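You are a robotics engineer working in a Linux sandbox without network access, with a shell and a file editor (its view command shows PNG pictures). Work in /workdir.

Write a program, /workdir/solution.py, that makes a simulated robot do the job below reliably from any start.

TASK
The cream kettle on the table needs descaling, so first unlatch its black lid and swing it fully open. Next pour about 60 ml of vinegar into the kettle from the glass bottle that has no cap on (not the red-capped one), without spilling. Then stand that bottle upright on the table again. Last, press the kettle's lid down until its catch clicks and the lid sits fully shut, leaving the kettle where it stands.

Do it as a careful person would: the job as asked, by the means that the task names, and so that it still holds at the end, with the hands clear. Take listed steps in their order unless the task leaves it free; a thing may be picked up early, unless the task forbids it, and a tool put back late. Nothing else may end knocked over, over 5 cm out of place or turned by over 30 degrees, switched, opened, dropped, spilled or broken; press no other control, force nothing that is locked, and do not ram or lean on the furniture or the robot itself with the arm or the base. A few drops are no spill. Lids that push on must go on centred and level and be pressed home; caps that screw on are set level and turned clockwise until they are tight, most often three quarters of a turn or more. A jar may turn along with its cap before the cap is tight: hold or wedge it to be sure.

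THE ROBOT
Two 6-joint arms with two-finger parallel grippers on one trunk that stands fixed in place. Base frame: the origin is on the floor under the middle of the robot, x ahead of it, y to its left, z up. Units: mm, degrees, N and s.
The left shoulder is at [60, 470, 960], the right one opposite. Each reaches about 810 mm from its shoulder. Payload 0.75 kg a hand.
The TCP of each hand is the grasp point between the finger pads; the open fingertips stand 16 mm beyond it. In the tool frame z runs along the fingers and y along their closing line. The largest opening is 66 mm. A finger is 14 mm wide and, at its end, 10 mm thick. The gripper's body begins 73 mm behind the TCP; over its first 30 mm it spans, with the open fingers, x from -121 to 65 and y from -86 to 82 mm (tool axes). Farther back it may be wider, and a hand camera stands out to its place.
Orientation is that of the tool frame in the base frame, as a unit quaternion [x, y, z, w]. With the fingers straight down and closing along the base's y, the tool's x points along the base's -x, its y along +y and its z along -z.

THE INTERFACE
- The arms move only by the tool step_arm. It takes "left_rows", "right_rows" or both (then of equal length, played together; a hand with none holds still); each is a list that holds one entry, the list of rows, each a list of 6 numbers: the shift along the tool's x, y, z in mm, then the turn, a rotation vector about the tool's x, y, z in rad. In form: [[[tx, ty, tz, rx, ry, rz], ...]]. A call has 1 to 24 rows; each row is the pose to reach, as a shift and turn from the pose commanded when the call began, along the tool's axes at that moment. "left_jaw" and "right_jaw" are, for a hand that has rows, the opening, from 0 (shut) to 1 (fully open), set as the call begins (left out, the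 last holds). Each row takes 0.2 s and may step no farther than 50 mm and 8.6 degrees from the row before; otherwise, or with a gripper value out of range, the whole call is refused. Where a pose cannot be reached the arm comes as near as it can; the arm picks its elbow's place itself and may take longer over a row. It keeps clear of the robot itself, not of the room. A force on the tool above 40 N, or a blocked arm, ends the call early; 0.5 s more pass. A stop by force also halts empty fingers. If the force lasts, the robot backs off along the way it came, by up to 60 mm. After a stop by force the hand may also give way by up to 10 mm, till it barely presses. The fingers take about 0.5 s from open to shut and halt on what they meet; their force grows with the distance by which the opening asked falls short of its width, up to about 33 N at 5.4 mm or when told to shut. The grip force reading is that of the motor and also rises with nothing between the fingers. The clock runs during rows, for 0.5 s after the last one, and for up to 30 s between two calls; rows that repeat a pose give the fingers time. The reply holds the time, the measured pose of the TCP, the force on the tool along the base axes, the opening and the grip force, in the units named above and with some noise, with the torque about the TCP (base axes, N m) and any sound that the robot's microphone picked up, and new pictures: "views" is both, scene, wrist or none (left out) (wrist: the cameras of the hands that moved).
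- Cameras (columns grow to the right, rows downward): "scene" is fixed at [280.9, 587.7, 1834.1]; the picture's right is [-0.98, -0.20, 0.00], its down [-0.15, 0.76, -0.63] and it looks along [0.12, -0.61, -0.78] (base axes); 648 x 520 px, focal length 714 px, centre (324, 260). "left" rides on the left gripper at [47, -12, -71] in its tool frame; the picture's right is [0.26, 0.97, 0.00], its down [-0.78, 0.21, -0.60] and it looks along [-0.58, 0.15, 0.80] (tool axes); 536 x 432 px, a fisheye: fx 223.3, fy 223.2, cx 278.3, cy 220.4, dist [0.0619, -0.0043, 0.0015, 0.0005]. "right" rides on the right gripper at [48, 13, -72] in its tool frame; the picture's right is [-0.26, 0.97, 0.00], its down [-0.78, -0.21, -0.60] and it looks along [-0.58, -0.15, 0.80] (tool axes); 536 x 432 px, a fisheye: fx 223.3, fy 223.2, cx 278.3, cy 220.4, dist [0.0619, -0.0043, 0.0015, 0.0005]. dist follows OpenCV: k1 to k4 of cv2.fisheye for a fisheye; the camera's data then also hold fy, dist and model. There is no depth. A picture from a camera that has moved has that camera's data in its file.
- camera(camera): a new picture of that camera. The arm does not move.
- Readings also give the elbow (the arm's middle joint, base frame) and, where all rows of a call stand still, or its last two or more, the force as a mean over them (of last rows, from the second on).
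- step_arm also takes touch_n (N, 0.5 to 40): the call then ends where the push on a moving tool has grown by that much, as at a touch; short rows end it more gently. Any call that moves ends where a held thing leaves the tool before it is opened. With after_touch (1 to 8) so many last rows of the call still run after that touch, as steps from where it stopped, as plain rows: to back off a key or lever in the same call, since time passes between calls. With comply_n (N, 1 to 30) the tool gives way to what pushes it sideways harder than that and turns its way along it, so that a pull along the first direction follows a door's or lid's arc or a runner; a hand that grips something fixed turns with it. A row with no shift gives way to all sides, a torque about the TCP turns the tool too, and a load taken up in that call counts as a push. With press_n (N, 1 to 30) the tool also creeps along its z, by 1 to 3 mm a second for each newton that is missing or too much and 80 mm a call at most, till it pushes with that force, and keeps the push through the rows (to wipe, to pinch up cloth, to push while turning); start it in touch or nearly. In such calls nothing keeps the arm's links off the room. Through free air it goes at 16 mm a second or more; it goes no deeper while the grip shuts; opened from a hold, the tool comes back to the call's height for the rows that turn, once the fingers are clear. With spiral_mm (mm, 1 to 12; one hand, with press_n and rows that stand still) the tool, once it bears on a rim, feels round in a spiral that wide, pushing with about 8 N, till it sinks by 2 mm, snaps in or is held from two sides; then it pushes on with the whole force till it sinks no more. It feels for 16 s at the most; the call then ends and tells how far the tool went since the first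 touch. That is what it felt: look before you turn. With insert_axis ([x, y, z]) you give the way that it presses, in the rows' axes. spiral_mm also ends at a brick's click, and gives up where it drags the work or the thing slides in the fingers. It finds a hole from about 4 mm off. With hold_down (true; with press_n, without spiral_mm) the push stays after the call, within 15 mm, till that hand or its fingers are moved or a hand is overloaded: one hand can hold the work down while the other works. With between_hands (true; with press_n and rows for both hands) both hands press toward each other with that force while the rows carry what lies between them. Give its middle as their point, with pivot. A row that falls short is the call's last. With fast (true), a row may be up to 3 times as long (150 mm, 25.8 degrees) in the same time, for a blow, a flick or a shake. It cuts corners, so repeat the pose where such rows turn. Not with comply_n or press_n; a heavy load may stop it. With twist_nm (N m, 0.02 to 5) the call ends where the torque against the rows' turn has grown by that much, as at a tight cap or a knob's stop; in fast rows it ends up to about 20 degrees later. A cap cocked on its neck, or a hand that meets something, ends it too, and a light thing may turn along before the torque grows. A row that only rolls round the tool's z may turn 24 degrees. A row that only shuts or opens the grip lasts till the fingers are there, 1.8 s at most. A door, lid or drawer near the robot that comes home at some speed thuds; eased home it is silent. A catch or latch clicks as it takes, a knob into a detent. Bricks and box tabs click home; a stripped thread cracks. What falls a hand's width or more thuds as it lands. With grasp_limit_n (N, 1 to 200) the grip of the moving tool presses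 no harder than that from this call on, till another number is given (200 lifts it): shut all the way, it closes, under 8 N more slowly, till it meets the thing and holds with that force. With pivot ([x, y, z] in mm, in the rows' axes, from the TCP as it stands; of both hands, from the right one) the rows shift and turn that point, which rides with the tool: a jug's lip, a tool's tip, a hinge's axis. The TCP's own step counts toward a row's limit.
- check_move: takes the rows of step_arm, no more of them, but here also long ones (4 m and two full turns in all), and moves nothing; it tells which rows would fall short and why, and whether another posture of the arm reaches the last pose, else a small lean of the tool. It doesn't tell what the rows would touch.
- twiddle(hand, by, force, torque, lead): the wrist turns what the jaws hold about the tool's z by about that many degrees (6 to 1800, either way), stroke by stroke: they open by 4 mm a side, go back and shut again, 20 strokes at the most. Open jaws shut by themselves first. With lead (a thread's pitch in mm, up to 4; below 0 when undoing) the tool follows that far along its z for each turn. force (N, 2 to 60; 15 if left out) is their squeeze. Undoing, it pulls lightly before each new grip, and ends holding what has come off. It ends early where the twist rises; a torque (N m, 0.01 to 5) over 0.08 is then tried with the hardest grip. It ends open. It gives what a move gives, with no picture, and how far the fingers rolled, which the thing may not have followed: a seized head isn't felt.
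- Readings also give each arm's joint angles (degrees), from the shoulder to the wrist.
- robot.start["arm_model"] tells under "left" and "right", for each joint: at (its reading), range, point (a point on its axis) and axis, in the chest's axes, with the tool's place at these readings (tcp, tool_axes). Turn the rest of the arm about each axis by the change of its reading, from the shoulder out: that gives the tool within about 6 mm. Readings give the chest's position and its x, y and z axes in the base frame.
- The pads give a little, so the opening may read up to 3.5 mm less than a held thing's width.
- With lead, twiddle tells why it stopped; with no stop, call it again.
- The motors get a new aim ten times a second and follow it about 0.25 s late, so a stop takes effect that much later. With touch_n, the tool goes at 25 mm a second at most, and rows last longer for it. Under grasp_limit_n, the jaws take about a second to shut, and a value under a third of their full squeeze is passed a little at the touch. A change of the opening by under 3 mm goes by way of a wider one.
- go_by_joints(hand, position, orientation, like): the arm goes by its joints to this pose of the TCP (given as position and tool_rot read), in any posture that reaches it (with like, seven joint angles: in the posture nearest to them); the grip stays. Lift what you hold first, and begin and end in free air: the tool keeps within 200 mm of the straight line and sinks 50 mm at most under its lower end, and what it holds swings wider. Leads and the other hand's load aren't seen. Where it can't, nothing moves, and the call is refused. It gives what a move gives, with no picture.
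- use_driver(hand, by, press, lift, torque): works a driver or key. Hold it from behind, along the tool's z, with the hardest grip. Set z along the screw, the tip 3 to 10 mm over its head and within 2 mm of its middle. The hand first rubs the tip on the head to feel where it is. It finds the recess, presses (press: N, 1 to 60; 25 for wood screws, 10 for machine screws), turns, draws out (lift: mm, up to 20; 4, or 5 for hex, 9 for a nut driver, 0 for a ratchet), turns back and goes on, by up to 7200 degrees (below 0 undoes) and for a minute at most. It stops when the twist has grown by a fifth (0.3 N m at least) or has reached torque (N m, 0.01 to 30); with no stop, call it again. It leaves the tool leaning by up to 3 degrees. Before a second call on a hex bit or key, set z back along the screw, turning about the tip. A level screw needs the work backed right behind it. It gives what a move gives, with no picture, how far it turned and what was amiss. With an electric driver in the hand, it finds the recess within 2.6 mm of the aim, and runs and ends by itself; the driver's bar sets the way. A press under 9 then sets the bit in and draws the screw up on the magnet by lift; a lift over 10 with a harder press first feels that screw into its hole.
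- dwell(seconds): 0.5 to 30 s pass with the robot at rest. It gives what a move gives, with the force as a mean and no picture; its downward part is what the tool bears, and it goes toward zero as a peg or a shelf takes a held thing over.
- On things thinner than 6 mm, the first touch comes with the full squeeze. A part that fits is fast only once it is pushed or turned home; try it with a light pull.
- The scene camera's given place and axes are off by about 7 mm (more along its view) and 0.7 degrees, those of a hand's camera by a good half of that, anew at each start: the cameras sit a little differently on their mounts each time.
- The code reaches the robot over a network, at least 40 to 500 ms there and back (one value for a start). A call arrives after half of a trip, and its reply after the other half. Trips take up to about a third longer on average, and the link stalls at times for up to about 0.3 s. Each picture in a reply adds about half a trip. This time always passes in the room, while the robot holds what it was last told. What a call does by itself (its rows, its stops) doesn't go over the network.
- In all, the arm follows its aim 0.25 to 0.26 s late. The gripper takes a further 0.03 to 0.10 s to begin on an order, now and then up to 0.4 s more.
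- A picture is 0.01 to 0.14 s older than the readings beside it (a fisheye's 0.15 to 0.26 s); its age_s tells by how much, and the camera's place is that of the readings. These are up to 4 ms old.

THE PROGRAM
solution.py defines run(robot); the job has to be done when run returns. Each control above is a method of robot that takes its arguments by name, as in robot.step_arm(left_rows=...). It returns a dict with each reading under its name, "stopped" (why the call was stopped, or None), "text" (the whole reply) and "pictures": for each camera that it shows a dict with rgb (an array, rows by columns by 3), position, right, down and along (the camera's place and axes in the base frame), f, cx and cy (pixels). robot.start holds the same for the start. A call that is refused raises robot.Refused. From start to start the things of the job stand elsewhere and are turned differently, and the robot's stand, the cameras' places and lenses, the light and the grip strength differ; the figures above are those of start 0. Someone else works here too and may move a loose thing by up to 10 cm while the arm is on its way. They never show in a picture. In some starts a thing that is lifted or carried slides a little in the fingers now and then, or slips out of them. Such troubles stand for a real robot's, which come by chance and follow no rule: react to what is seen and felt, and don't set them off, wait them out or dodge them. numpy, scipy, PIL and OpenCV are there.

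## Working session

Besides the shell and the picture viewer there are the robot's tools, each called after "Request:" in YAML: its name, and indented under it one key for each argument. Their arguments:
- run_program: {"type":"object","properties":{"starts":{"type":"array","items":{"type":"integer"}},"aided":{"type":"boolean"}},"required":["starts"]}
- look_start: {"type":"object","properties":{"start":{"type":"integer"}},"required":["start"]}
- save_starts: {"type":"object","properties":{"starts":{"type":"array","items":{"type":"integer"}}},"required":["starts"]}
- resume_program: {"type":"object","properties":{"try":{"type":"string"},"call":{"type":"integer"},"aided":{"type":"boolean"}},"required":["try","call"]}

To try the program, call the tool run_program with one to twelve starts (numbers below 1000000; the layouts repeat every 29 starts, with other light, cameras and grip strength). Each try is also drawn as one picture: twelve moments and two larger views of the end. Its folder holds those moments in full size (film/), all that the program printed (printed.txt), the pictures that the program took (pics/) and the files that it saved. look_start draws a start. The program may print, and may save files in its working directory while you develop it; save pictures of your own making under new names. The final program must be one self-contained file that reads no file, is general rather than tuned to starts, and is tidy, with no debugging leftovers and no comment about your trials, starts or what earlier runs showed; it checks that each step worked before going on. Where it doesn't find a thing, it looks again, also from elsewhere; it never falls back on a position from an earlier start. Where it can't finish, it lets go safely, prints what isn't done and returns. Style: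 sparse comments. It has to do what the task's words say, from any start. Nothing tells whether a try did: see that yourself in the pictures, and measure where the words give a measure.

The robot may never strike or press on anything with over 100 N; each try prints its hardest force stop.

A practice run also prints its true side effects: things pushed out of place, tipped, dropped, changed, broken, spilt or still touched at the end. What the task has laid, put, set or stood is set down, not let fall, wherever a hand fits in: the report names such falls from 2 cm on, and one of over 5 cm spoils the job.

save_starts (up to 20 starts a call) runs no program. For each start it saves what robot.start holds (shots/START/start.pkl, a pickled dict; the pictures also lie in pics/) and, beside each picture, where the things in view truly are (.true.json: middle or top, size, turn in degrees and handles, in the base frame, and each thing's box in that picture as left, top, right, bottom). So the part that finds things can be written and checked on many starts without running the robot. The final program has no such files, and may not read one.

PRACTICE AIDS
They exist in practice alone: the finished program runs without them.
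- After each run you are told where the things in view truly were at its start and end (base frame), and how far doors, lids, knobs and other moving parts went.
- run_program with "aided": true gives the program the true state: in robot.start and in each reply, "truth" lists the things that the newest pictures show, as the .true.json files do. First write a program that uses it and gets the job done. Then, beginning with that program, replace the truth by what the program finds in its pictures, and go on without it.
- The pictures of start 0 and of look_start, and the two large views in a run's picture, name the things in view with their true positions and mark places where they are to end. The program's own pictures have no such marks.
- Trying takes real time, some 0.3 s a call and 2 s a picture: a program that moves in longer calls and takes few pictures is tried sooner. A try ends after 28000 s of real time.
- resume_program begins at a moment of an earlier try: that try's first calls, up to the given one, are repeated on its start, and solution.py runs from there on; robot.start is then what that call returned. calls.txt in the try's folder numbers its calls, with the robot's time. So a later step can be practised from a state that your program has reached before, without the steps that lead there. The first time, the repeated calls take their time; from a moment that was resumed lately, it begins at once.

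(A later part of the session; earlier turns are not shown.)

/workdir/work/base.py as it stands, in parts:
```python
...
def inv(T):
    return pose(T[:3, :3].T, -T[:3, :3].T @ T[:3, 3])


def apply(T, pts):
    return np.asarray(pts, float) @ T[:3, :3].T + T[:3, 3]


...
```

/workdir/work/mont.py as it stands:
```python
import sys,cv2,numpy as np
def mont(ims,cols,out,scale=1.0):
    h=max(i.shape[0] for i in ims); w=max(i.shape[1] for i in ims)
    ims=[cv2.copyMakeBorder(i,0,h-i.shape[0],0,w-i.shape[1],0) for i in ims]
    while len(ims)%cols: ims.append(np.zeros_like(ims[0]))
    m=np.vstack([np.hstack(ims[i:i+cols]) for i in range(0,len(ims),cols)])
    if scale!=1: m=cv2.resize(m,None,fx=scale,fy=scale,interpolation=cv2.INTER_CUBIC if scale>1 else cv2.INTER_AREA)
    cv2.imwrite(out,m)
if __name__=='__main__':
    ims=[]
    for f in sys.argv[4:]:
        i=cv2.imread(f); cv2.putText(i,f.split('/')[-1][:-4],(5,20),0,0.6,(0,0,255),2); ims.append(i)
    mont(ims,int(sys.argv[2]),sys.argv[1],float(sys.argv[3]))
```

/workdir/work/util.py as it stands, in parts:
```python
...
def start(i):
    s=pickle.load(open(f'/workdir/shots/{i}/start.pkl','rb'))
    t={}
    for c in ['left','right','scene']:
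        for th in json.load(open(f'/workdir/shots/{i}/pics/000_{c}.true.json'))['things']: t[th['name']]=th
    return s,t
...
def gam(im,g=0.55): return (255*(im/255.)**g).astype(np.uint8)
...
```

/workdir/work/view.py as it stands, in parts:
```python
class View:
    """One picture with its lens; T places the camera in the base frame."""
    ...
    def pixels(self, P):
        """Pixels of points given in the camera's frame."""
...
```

View /workdir/start0/pics/000_scene.png

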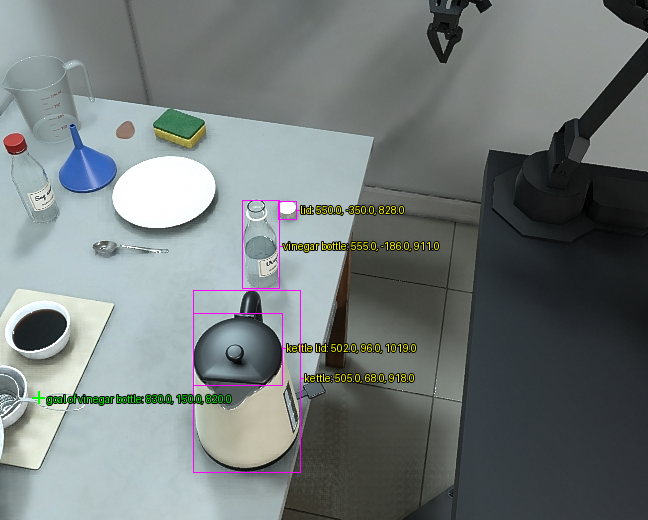

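```bash
cd /workdir; cat work/e3.py; cat shots/0/pics/000_scene.true.json | head -c 3500; ls runs/*; ls runs/005_start9/pics; cat work/t_lid.py
```

```text
def settle(A, T, n=1, **kw):
    for _ in range(n):
        D = T[:3, 3] - A.at[:3, 3]
        if np.linalg.norm(D) < 1.5: break
        A.step([pose(A.cmd[:3, :3], A.cmd[:3, 3] + D)] * 2, tag='settle', **kw)

def run(robot):
    log = []
    things = {t['name']: t for t in robot.start['truth']}
    L, R = Arm(robot, 'left', log), Arm(robot, 'right', log)
    try:
        lid = things['kettle lid']
        c, pv = np.array(lid['centre']), np.array(lid['pivot'])
        K = pose(turn(UP, things['kettle']['yaw']), [c[0], c[1], 820])
        G = pose(tool_axes(180, 75), KNOB) @ pose(p=[0, 0, -6])
        T = K @ G @ pose(p=[0, 0, -70])
        print(postures('left', T))
        L.joints_to(T, like=postures('left', T)[0], tag='pre'); L.look(tag='pre')
        for end in (42, 52, 60, 68, 75, 82):
            L.move(K @ G @ pose(p=[0, 0, -30]), tag='pre', jaw=0.75)
            L.move(K @ G, mm=8, tag='at'); settle(L, K @ G)
            L.step([L.cmd] * 4, jaw=0, tag='shut')
            L.step([K @ lid_frame(a) @ G for a in np.linspace(0, end, 20)[1:]], tag='arc%d' % end)
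            L.look(tag='arc')
            L.step([L.cmd] * 10, jaw=0.75, tag='open')
            L.move(L.cmd @ pose(p=[0, 0, -30]), mm=8, tag='back')
            L.look(tag='open')
            now = [t for t in log[-1][3]['truth'] if t['name'] == 'kettle lid'][0]['now']
            if now > 20:
                robot.dwell(seconds=15)
                L.look('scene')
                break
            L.move(L.cmd @ pose(p=[0, 0, -40]), tag='back')
            L.move(T, tag='pre')
    finally:
        pickle.dump(log, open('log.pkl', 'wb'))
{"time_s": 0.0, "things": [{"name": "kettle lid", "centre": [502.0, 96.0, 1019.0], "handles": [[499.0, 112.0, 1042.0]], "moves": "turns", "axis": [0.99, 0.13, 0.0], "pivot": [509.0, 38.0, 1019.0], "now": -0.0, "shut_open": [0.0, 82.0], "box": [193, 313, 282, 385]}, {"name": "vinegar bottle", "centre": [555.0, -186.0, 911.0], "size": [58.0, 58.0, 183.0], "yaw": -105.0, "tilt": 0, "foot_top_z": [820.0, 1003.0], "box": [242, 200, 279, 288]}, {"name": "kettle", "centre": [505.0, 68.0, 918.0], "size": [219.0, 156.0, 196.0], "yaw": -82.0, "tilt": 0, "foot_top_z": [820.0, 1016.0], "handles": [[517.0, -25.0, 933.0]], "box": [193, 290, 300, 472]}, {"name": "work table", "top": [830.0, 150.0, 820.0], "size": [1480.0, 780.0], "yaw": -90.0}, {"name": "lid", "centre": [550.0, -350.0, 828.0], "size": [35.0, 35.0, 16.0], "yaw": -90.0, "tilt": 0, "foot_top_z": [820.0, 836.0], "box": [278, 201, 296, 219]}]}runs/003_start0:
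calls.txt
film
film.png
log.pkl
pics
printed.txt
solution.py

runs/004_start0:
calls.txt
film
film.png
log.pkl
pics
printed.txt
solution.py

runs/005_start9:
calls.txt
film
film.png
log.pkl
pics
printed.txt
solution.py
000_left.json
000_left.png
000_right.json
000_right.png
000_scene.json
000_scene.png
002_left.json
002_left.png
010_left.json
010_left.png
013_left.json
013_left.png
023_left.json
023_left.png
027_left.json
027_left.png
037_left.json
037_left.png
041_left.json
041_left.png
051_left.json
051_left.png
055_left.json
055_left.png
065_left.json
065_left.png
068_left.json
068_left.png
079_left.json
079_left.png
082_left.json
082_left.png
import sys; sys.path.insert(0,'/workdir/work')
from util import *
exec(open('/workdir/work/kin.py').read()); exec(open('/workdir/work/solid.py').read())
def kpose(t):
    lid=t['kettle lid']; c,pv=np.array(lid['centre']),np.array(lid['pivot'])
    return pose(turn(UP,t['kettle']['yaw']),[c[0],c[1],820])
angs=np.linspace(0,84,8)
cands=[]
for az in range(0,360,10):
  for dip in range(15,91,5):
    for roll in (0,180):
      G=pose(tool_axes(az,dip,roll),KNOB)@pose(p=[0,0,-8])
      P=apply(G,PALM); F=apply(G,np.vstack([finger_points(44),finger_points(22)]))
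      cl=min(min(to_pot(apply(lid_frame(a),P)).min() for a in angs),to_lid(P,0).min())
      cf=min(min(to_pot(apply(lid_frame(a),F)).min() for a in angs),to_lid(F,0,False).min())
      if cl>8 and cf>1: cands.append((az,dip,roll,G,cl,cf))
print(len(cands))
def best(K):
    out={}
    for side in ('left','right'):
      res=[]
      for az,dip,roll,G,cl,cf in cands:
        path=[K@lid_frame(a)@G for a in angs]
        path=[path[0]@pose(p=[0,0,-50])]+path+[path[-1]@pose(p=[0,0,-40])]
        reach=606-max(np.linalg.norm(T[:3,3]-200*T[:3,2]-SHOULDER[side]) for T in path)
        if reach<3: continue
        for q0 in postures(side,path[0]):
            qs=follow(side,path,q0)
            if qs is None: continue
            jump=np.abs(np.diff(qs,axis=0)).max()
            if jump>45: continue
            jm=min((qs-LOW).min(),(HIGH-qs).min())
            res.append((min(reach,30,jm*4,cl*1.5),az,dip,roll,round(reach),round(jm),round(cl),round(cf),round(jump)))
      res.sort(key=lambda r:(-r[0],-r[7])); out[side]=(len(res),res[0][1:] if res else None)
    return out
for i in range(29):
    s,t=start(i); K=kpose(t); print(i,K[:2,3],t['kettle']['yaw'],best(K))
```

View /workdir/work/v.png

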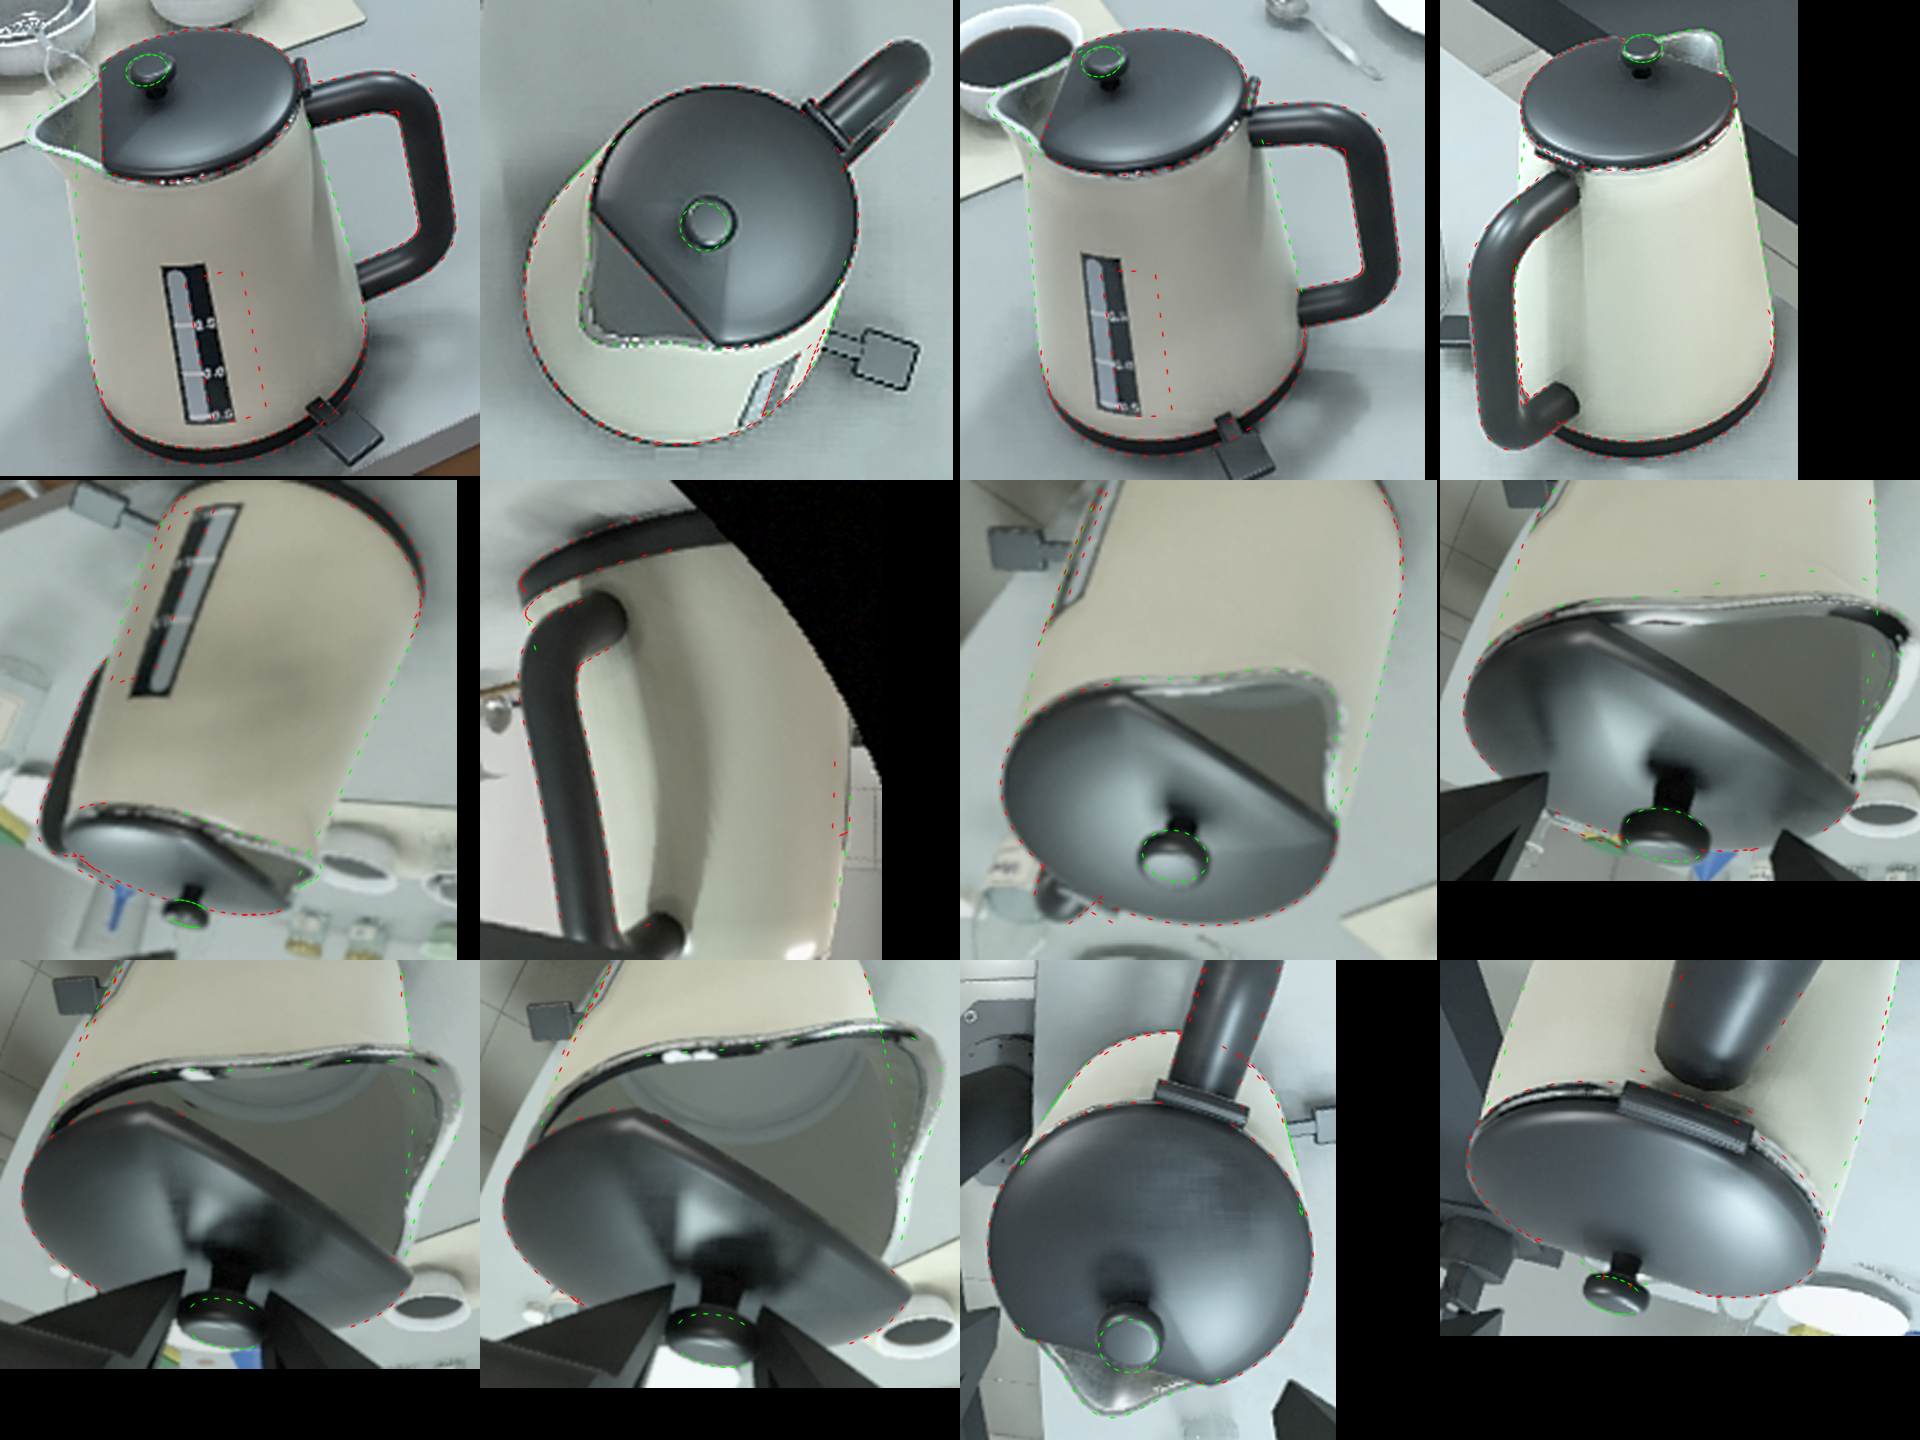

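```bash
cd /workdir; ls runs/003_start0/pics runs/004_start0/pics | grep png | tr '\n' ' '; cat > /tmp/a.py <<'E'
import sys; sys.path.insert(0,'/workdir/work')
from util import *
import glob
fs=sorted(glob.glob('/workdir/runs/003_start0/pics/*.png'))+sorted(glob.glob('/workdir/runs/004_start0/pics/*.png'))+sorted(glob.glob('/workdir/runs/005_start9/pics/*.png'))
fs=[f for f in fs if '000_' not in f and 'scene' not in f]
ims=[]
for f in fs:
    i=cv2.imread(f); cv2.putText(i,f[14:17]+' '+f.split('/')[-1][:-4],(5,30),0,1.0,(0,0,255),2); ims.append(i)
mont(ims[:35],7,'/workdir/work/v.png',0.52)
E
python /tmp/a.py
```

```text
000_left.png 000_right.png 000_scene.png 002_left.png 004_left.png 007_left.png 009_left.png 010_scene.png 012_right.png 015_right.png 017_right.png 019_right.png 022_right.png 023_scene.png 000_left.png 000_right.png 000_scene.png 005_left.png 008_left.png 012_left.png 017_left.png 019_left.png 021_left.png 024_left.png 026_left.png 029_left.png 030_scene.png 032_left.png 035_scene.png 
```

View /workdir/work/v.png

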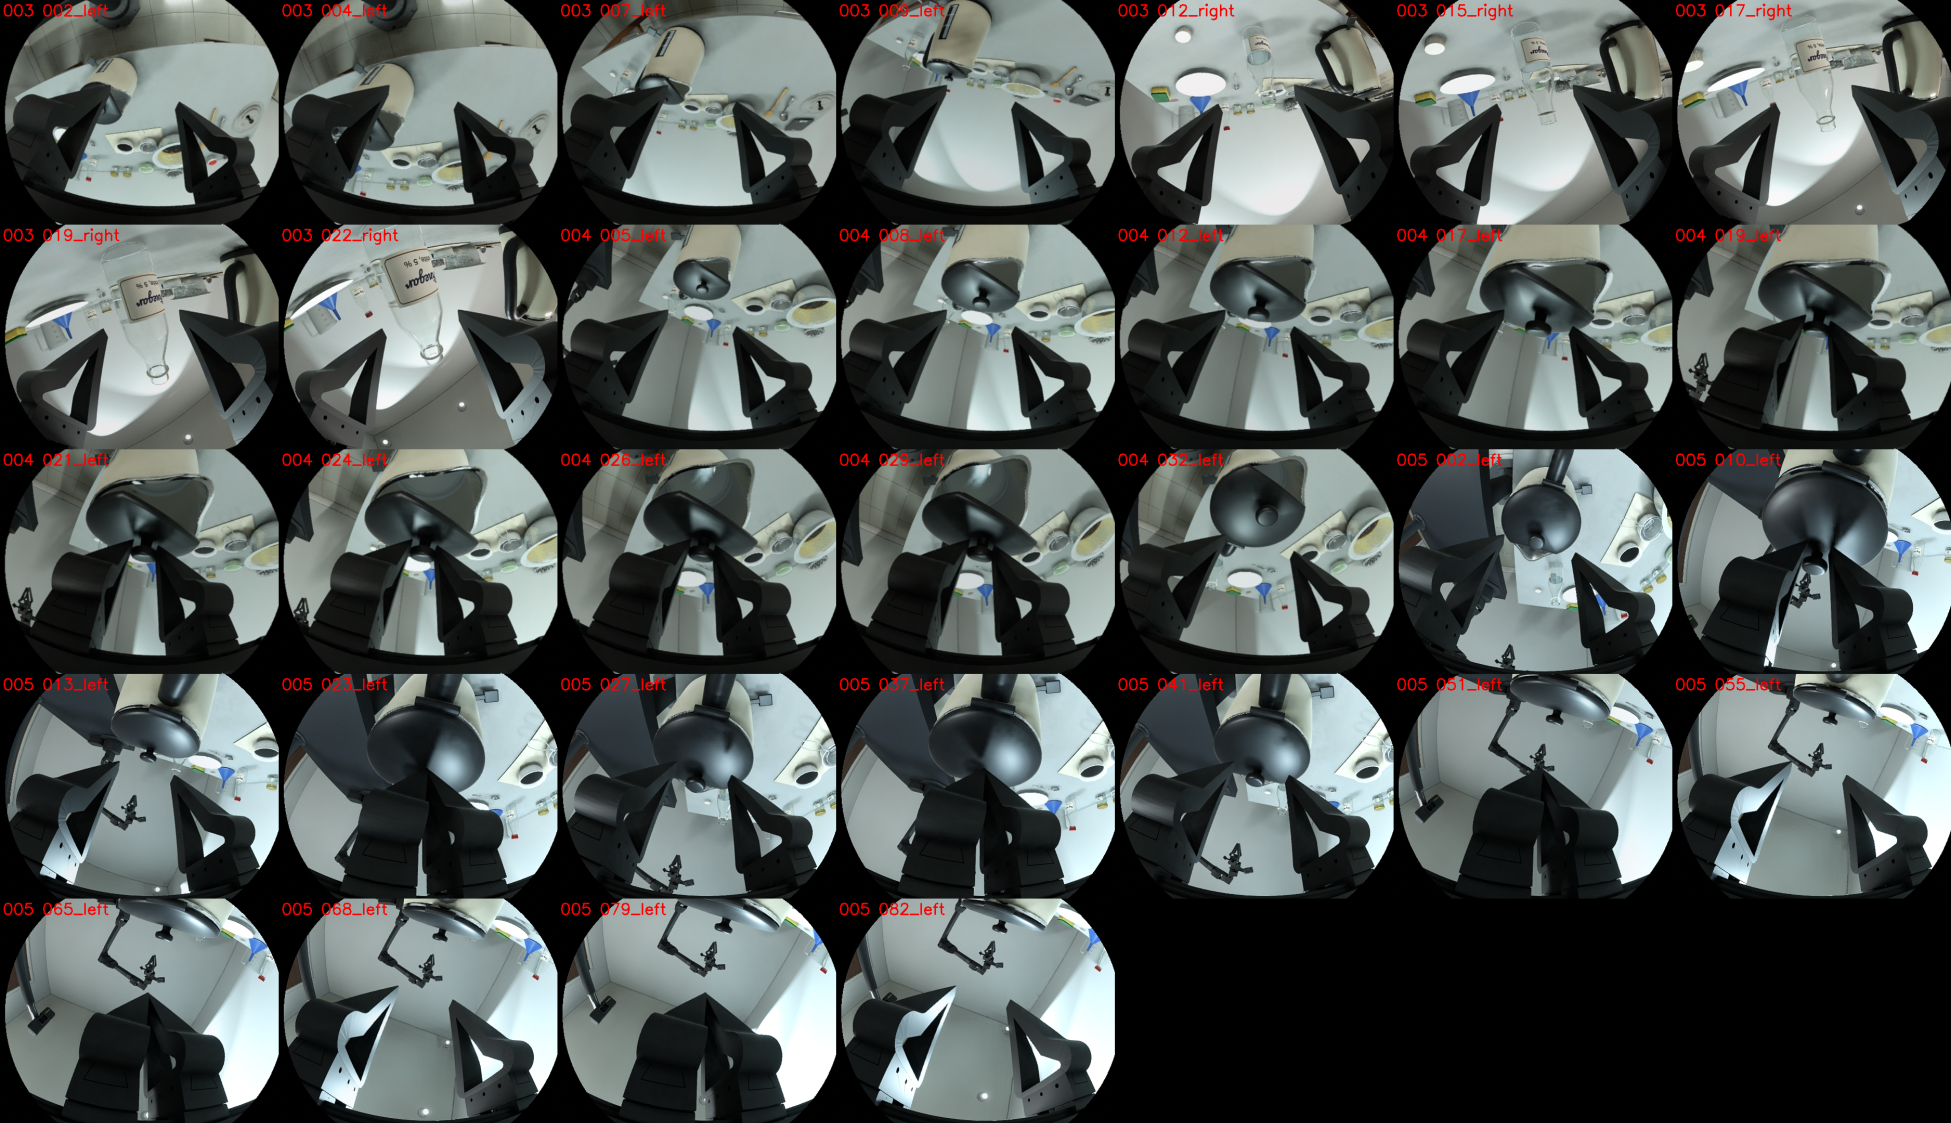

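```bash
cd /workdir; cat > /tmp/a.py <<'E'
import sys; sys.path.insert(0,'/workdir/work')
from util import *
def c(f,x0,y0,x1,y1,s):
    i=gam(cv2.imread('/workdir/runs/'+f+'.png'),0.55)[y0:y1,x0:x1]; return cv2.resize(i,None,fx=s,fy=s,interpolation=cv2.INTER_CUBIC)
mont([c('005_start9/pics/055_left',200,0,420,130,4),c('005_start9/pics/082_left',210,0,430,130,4),c('005_start9/pics/013_left',190,40,410,190,4),c('004_start0/pics/017_left',150,50,420,220,3.3),c('004_start0/pics/029_left',150,0,420,240,3),c('005_start9/pics/010_left',150,0,420,250,3)],2,'/workdir/work/v.png')
E
python /tmp/a.py
```

```text
(no output)
```

View /workdir/work/v.png

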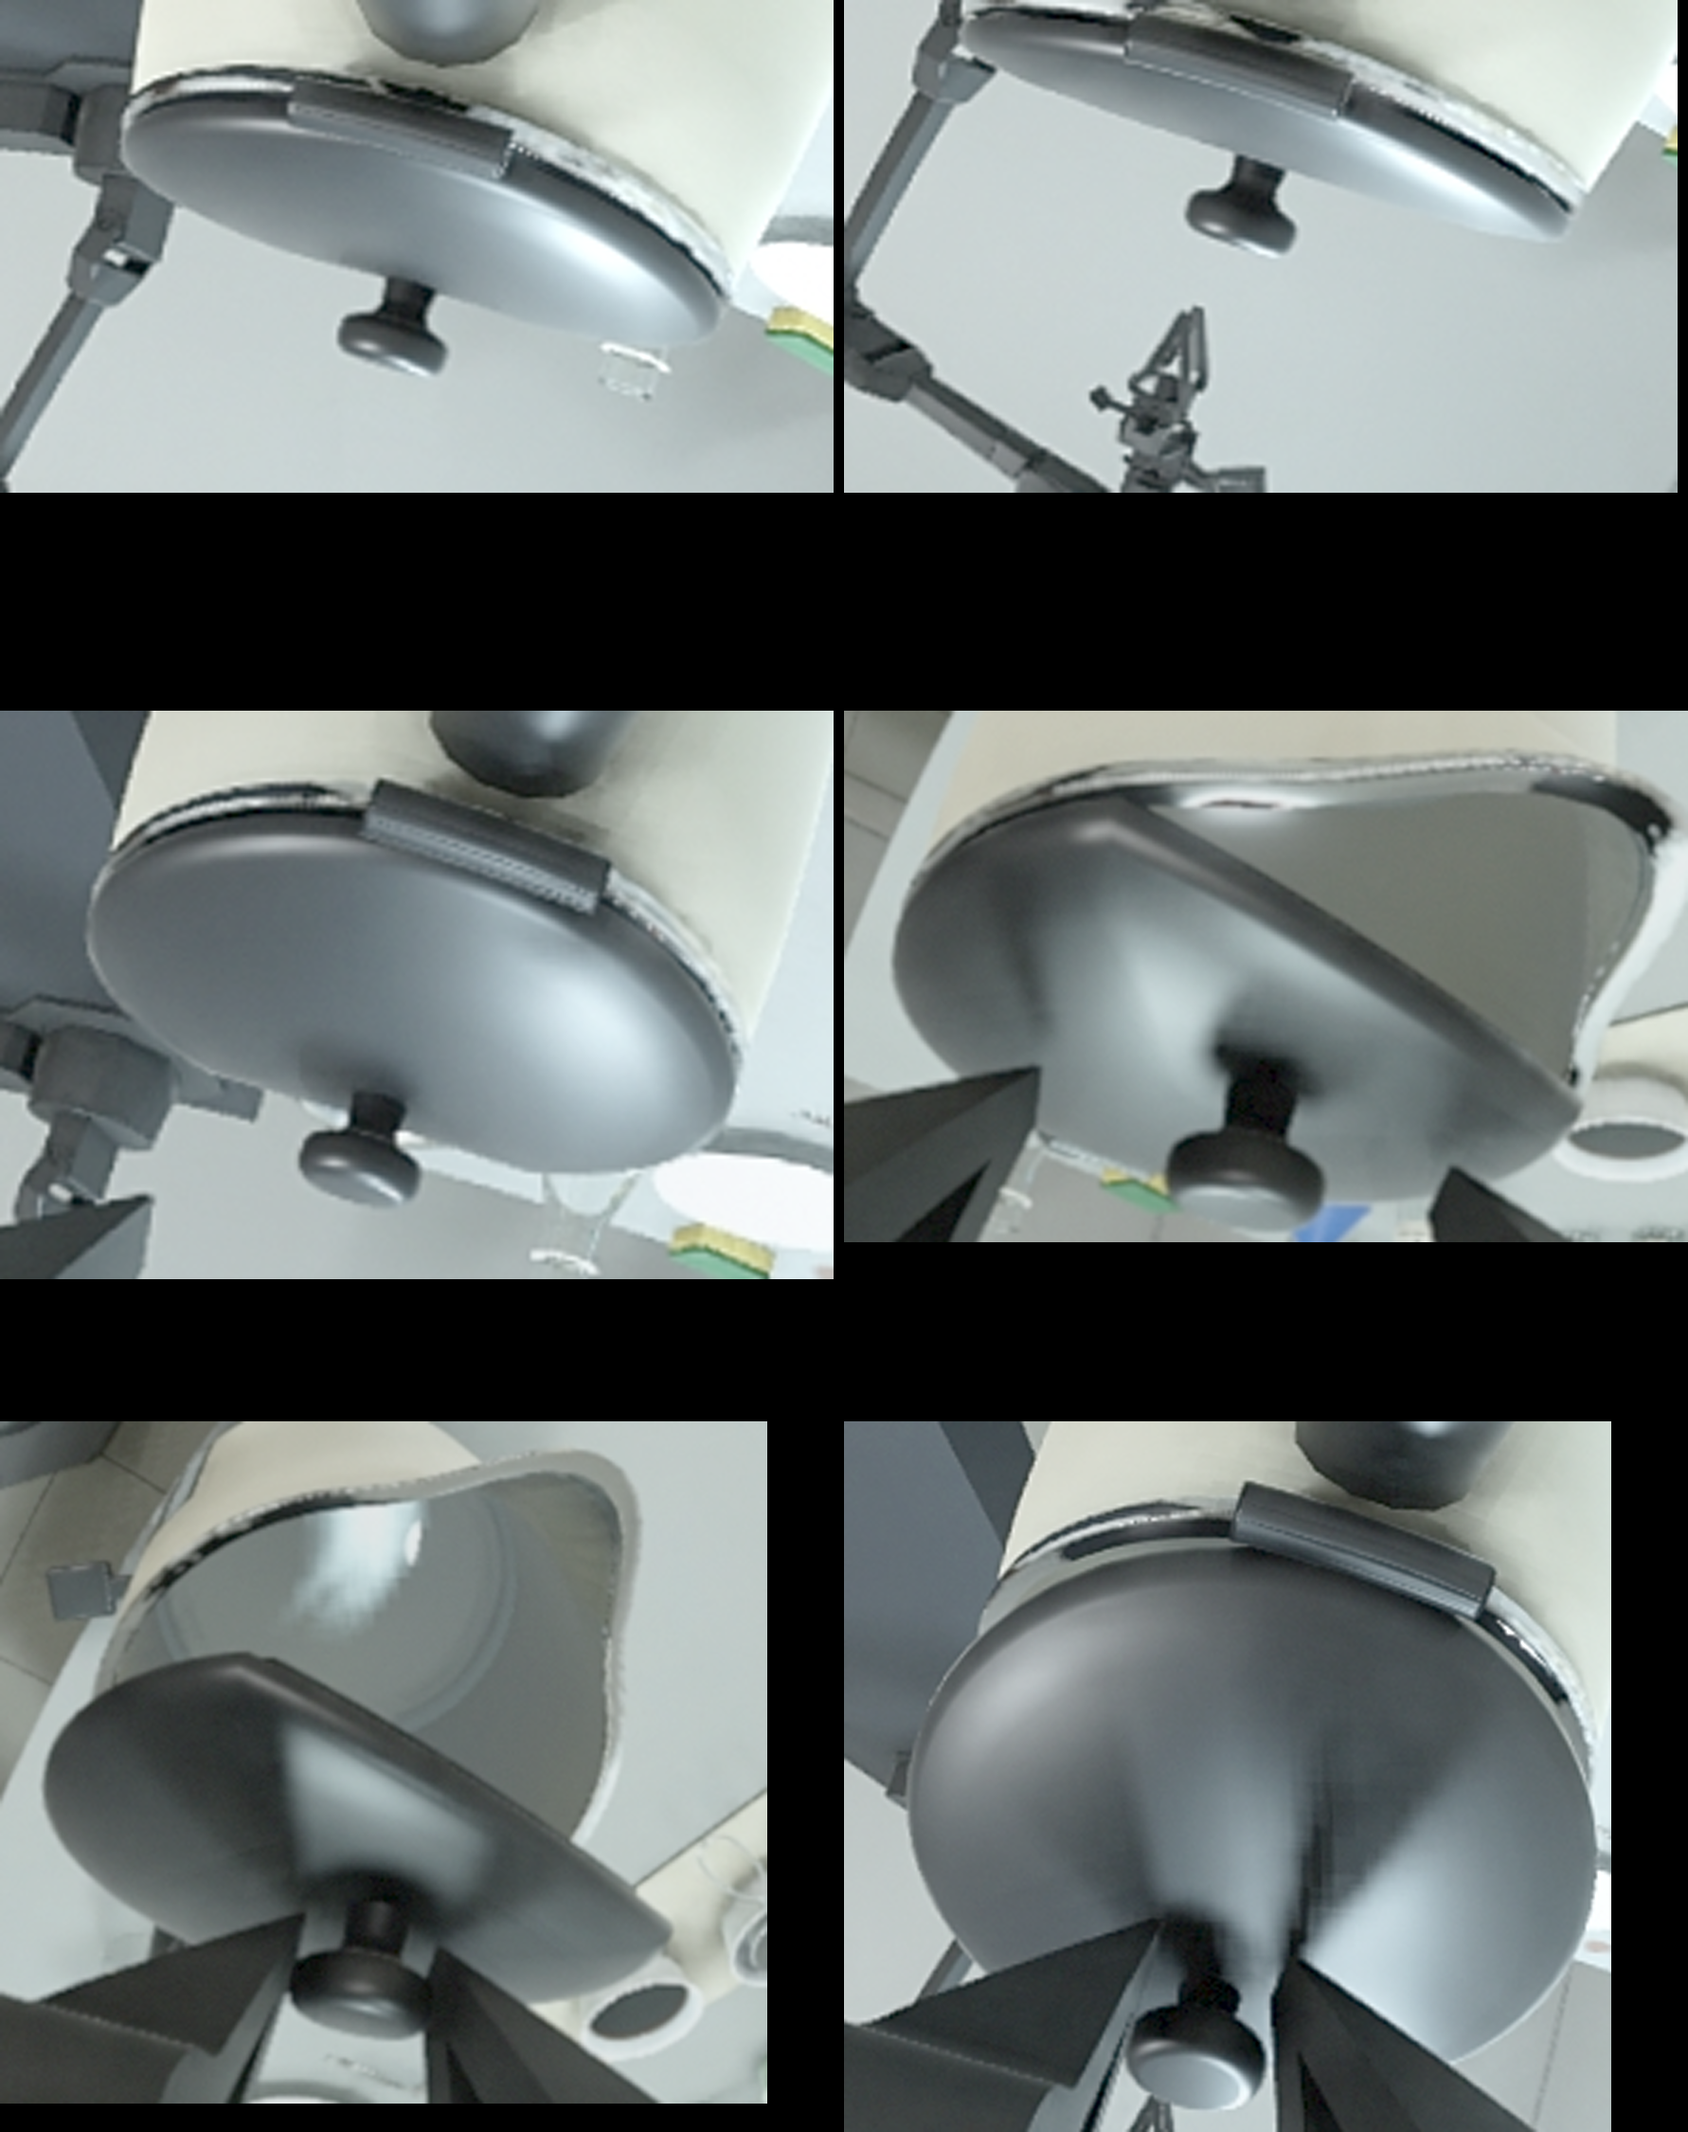

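```bash
cd /workdir; cat > /tmp/a.py <<'E'
import sys; sys.path.insert(0,'/workdir/work')
from util import *
ims=[]
for i in range(32):
    s,t=start(i); v=View(s['pictures']['scene']); c=np.array(t['vinegar bottle']['centre'])
    uv=v.pixels(apply(inv(v.T),c)).round().astype(int)
    im=cv2.copyMakeBorder(v.rgb[:,:,::-1],80,80,80,80,0)[uv[1]+80-66:uv[1]+80+60,uv[0]+80-40:uv[0]+80+40]
    im=cv2.resize(im,None,fx=3,fy=3,interpolation=cv2.INTER_CUBIC); cv2.putText(im,str(i),(5,20),0,0.7,(0,0,255),2); ims.append(im)
mont(ims,8,'/workdir/work/v.png')
def c(f,x0,y0,x1,y1,s):
    i=cv2.imread('/workdir/runs/'+f+'.png')[y0:y1,x0:x1]; return cv2.resize(i,None,fx=s,fy=s,interpolation=cv2.INTER_CUBIC)
mont([c('003_start0/pics/012_right',230,20,330,140,6),c('003_start0/pics/015_right',200,0,340,210,3.6),c('003_start0/pics/019_right',180,0,350,320,2.6),c('003_start0/pics/022_right',170,0,350,290,2.8)],4,'/workdir/work/v2.png')
E
python /tmp/a.py
```

```text
(no output)
```

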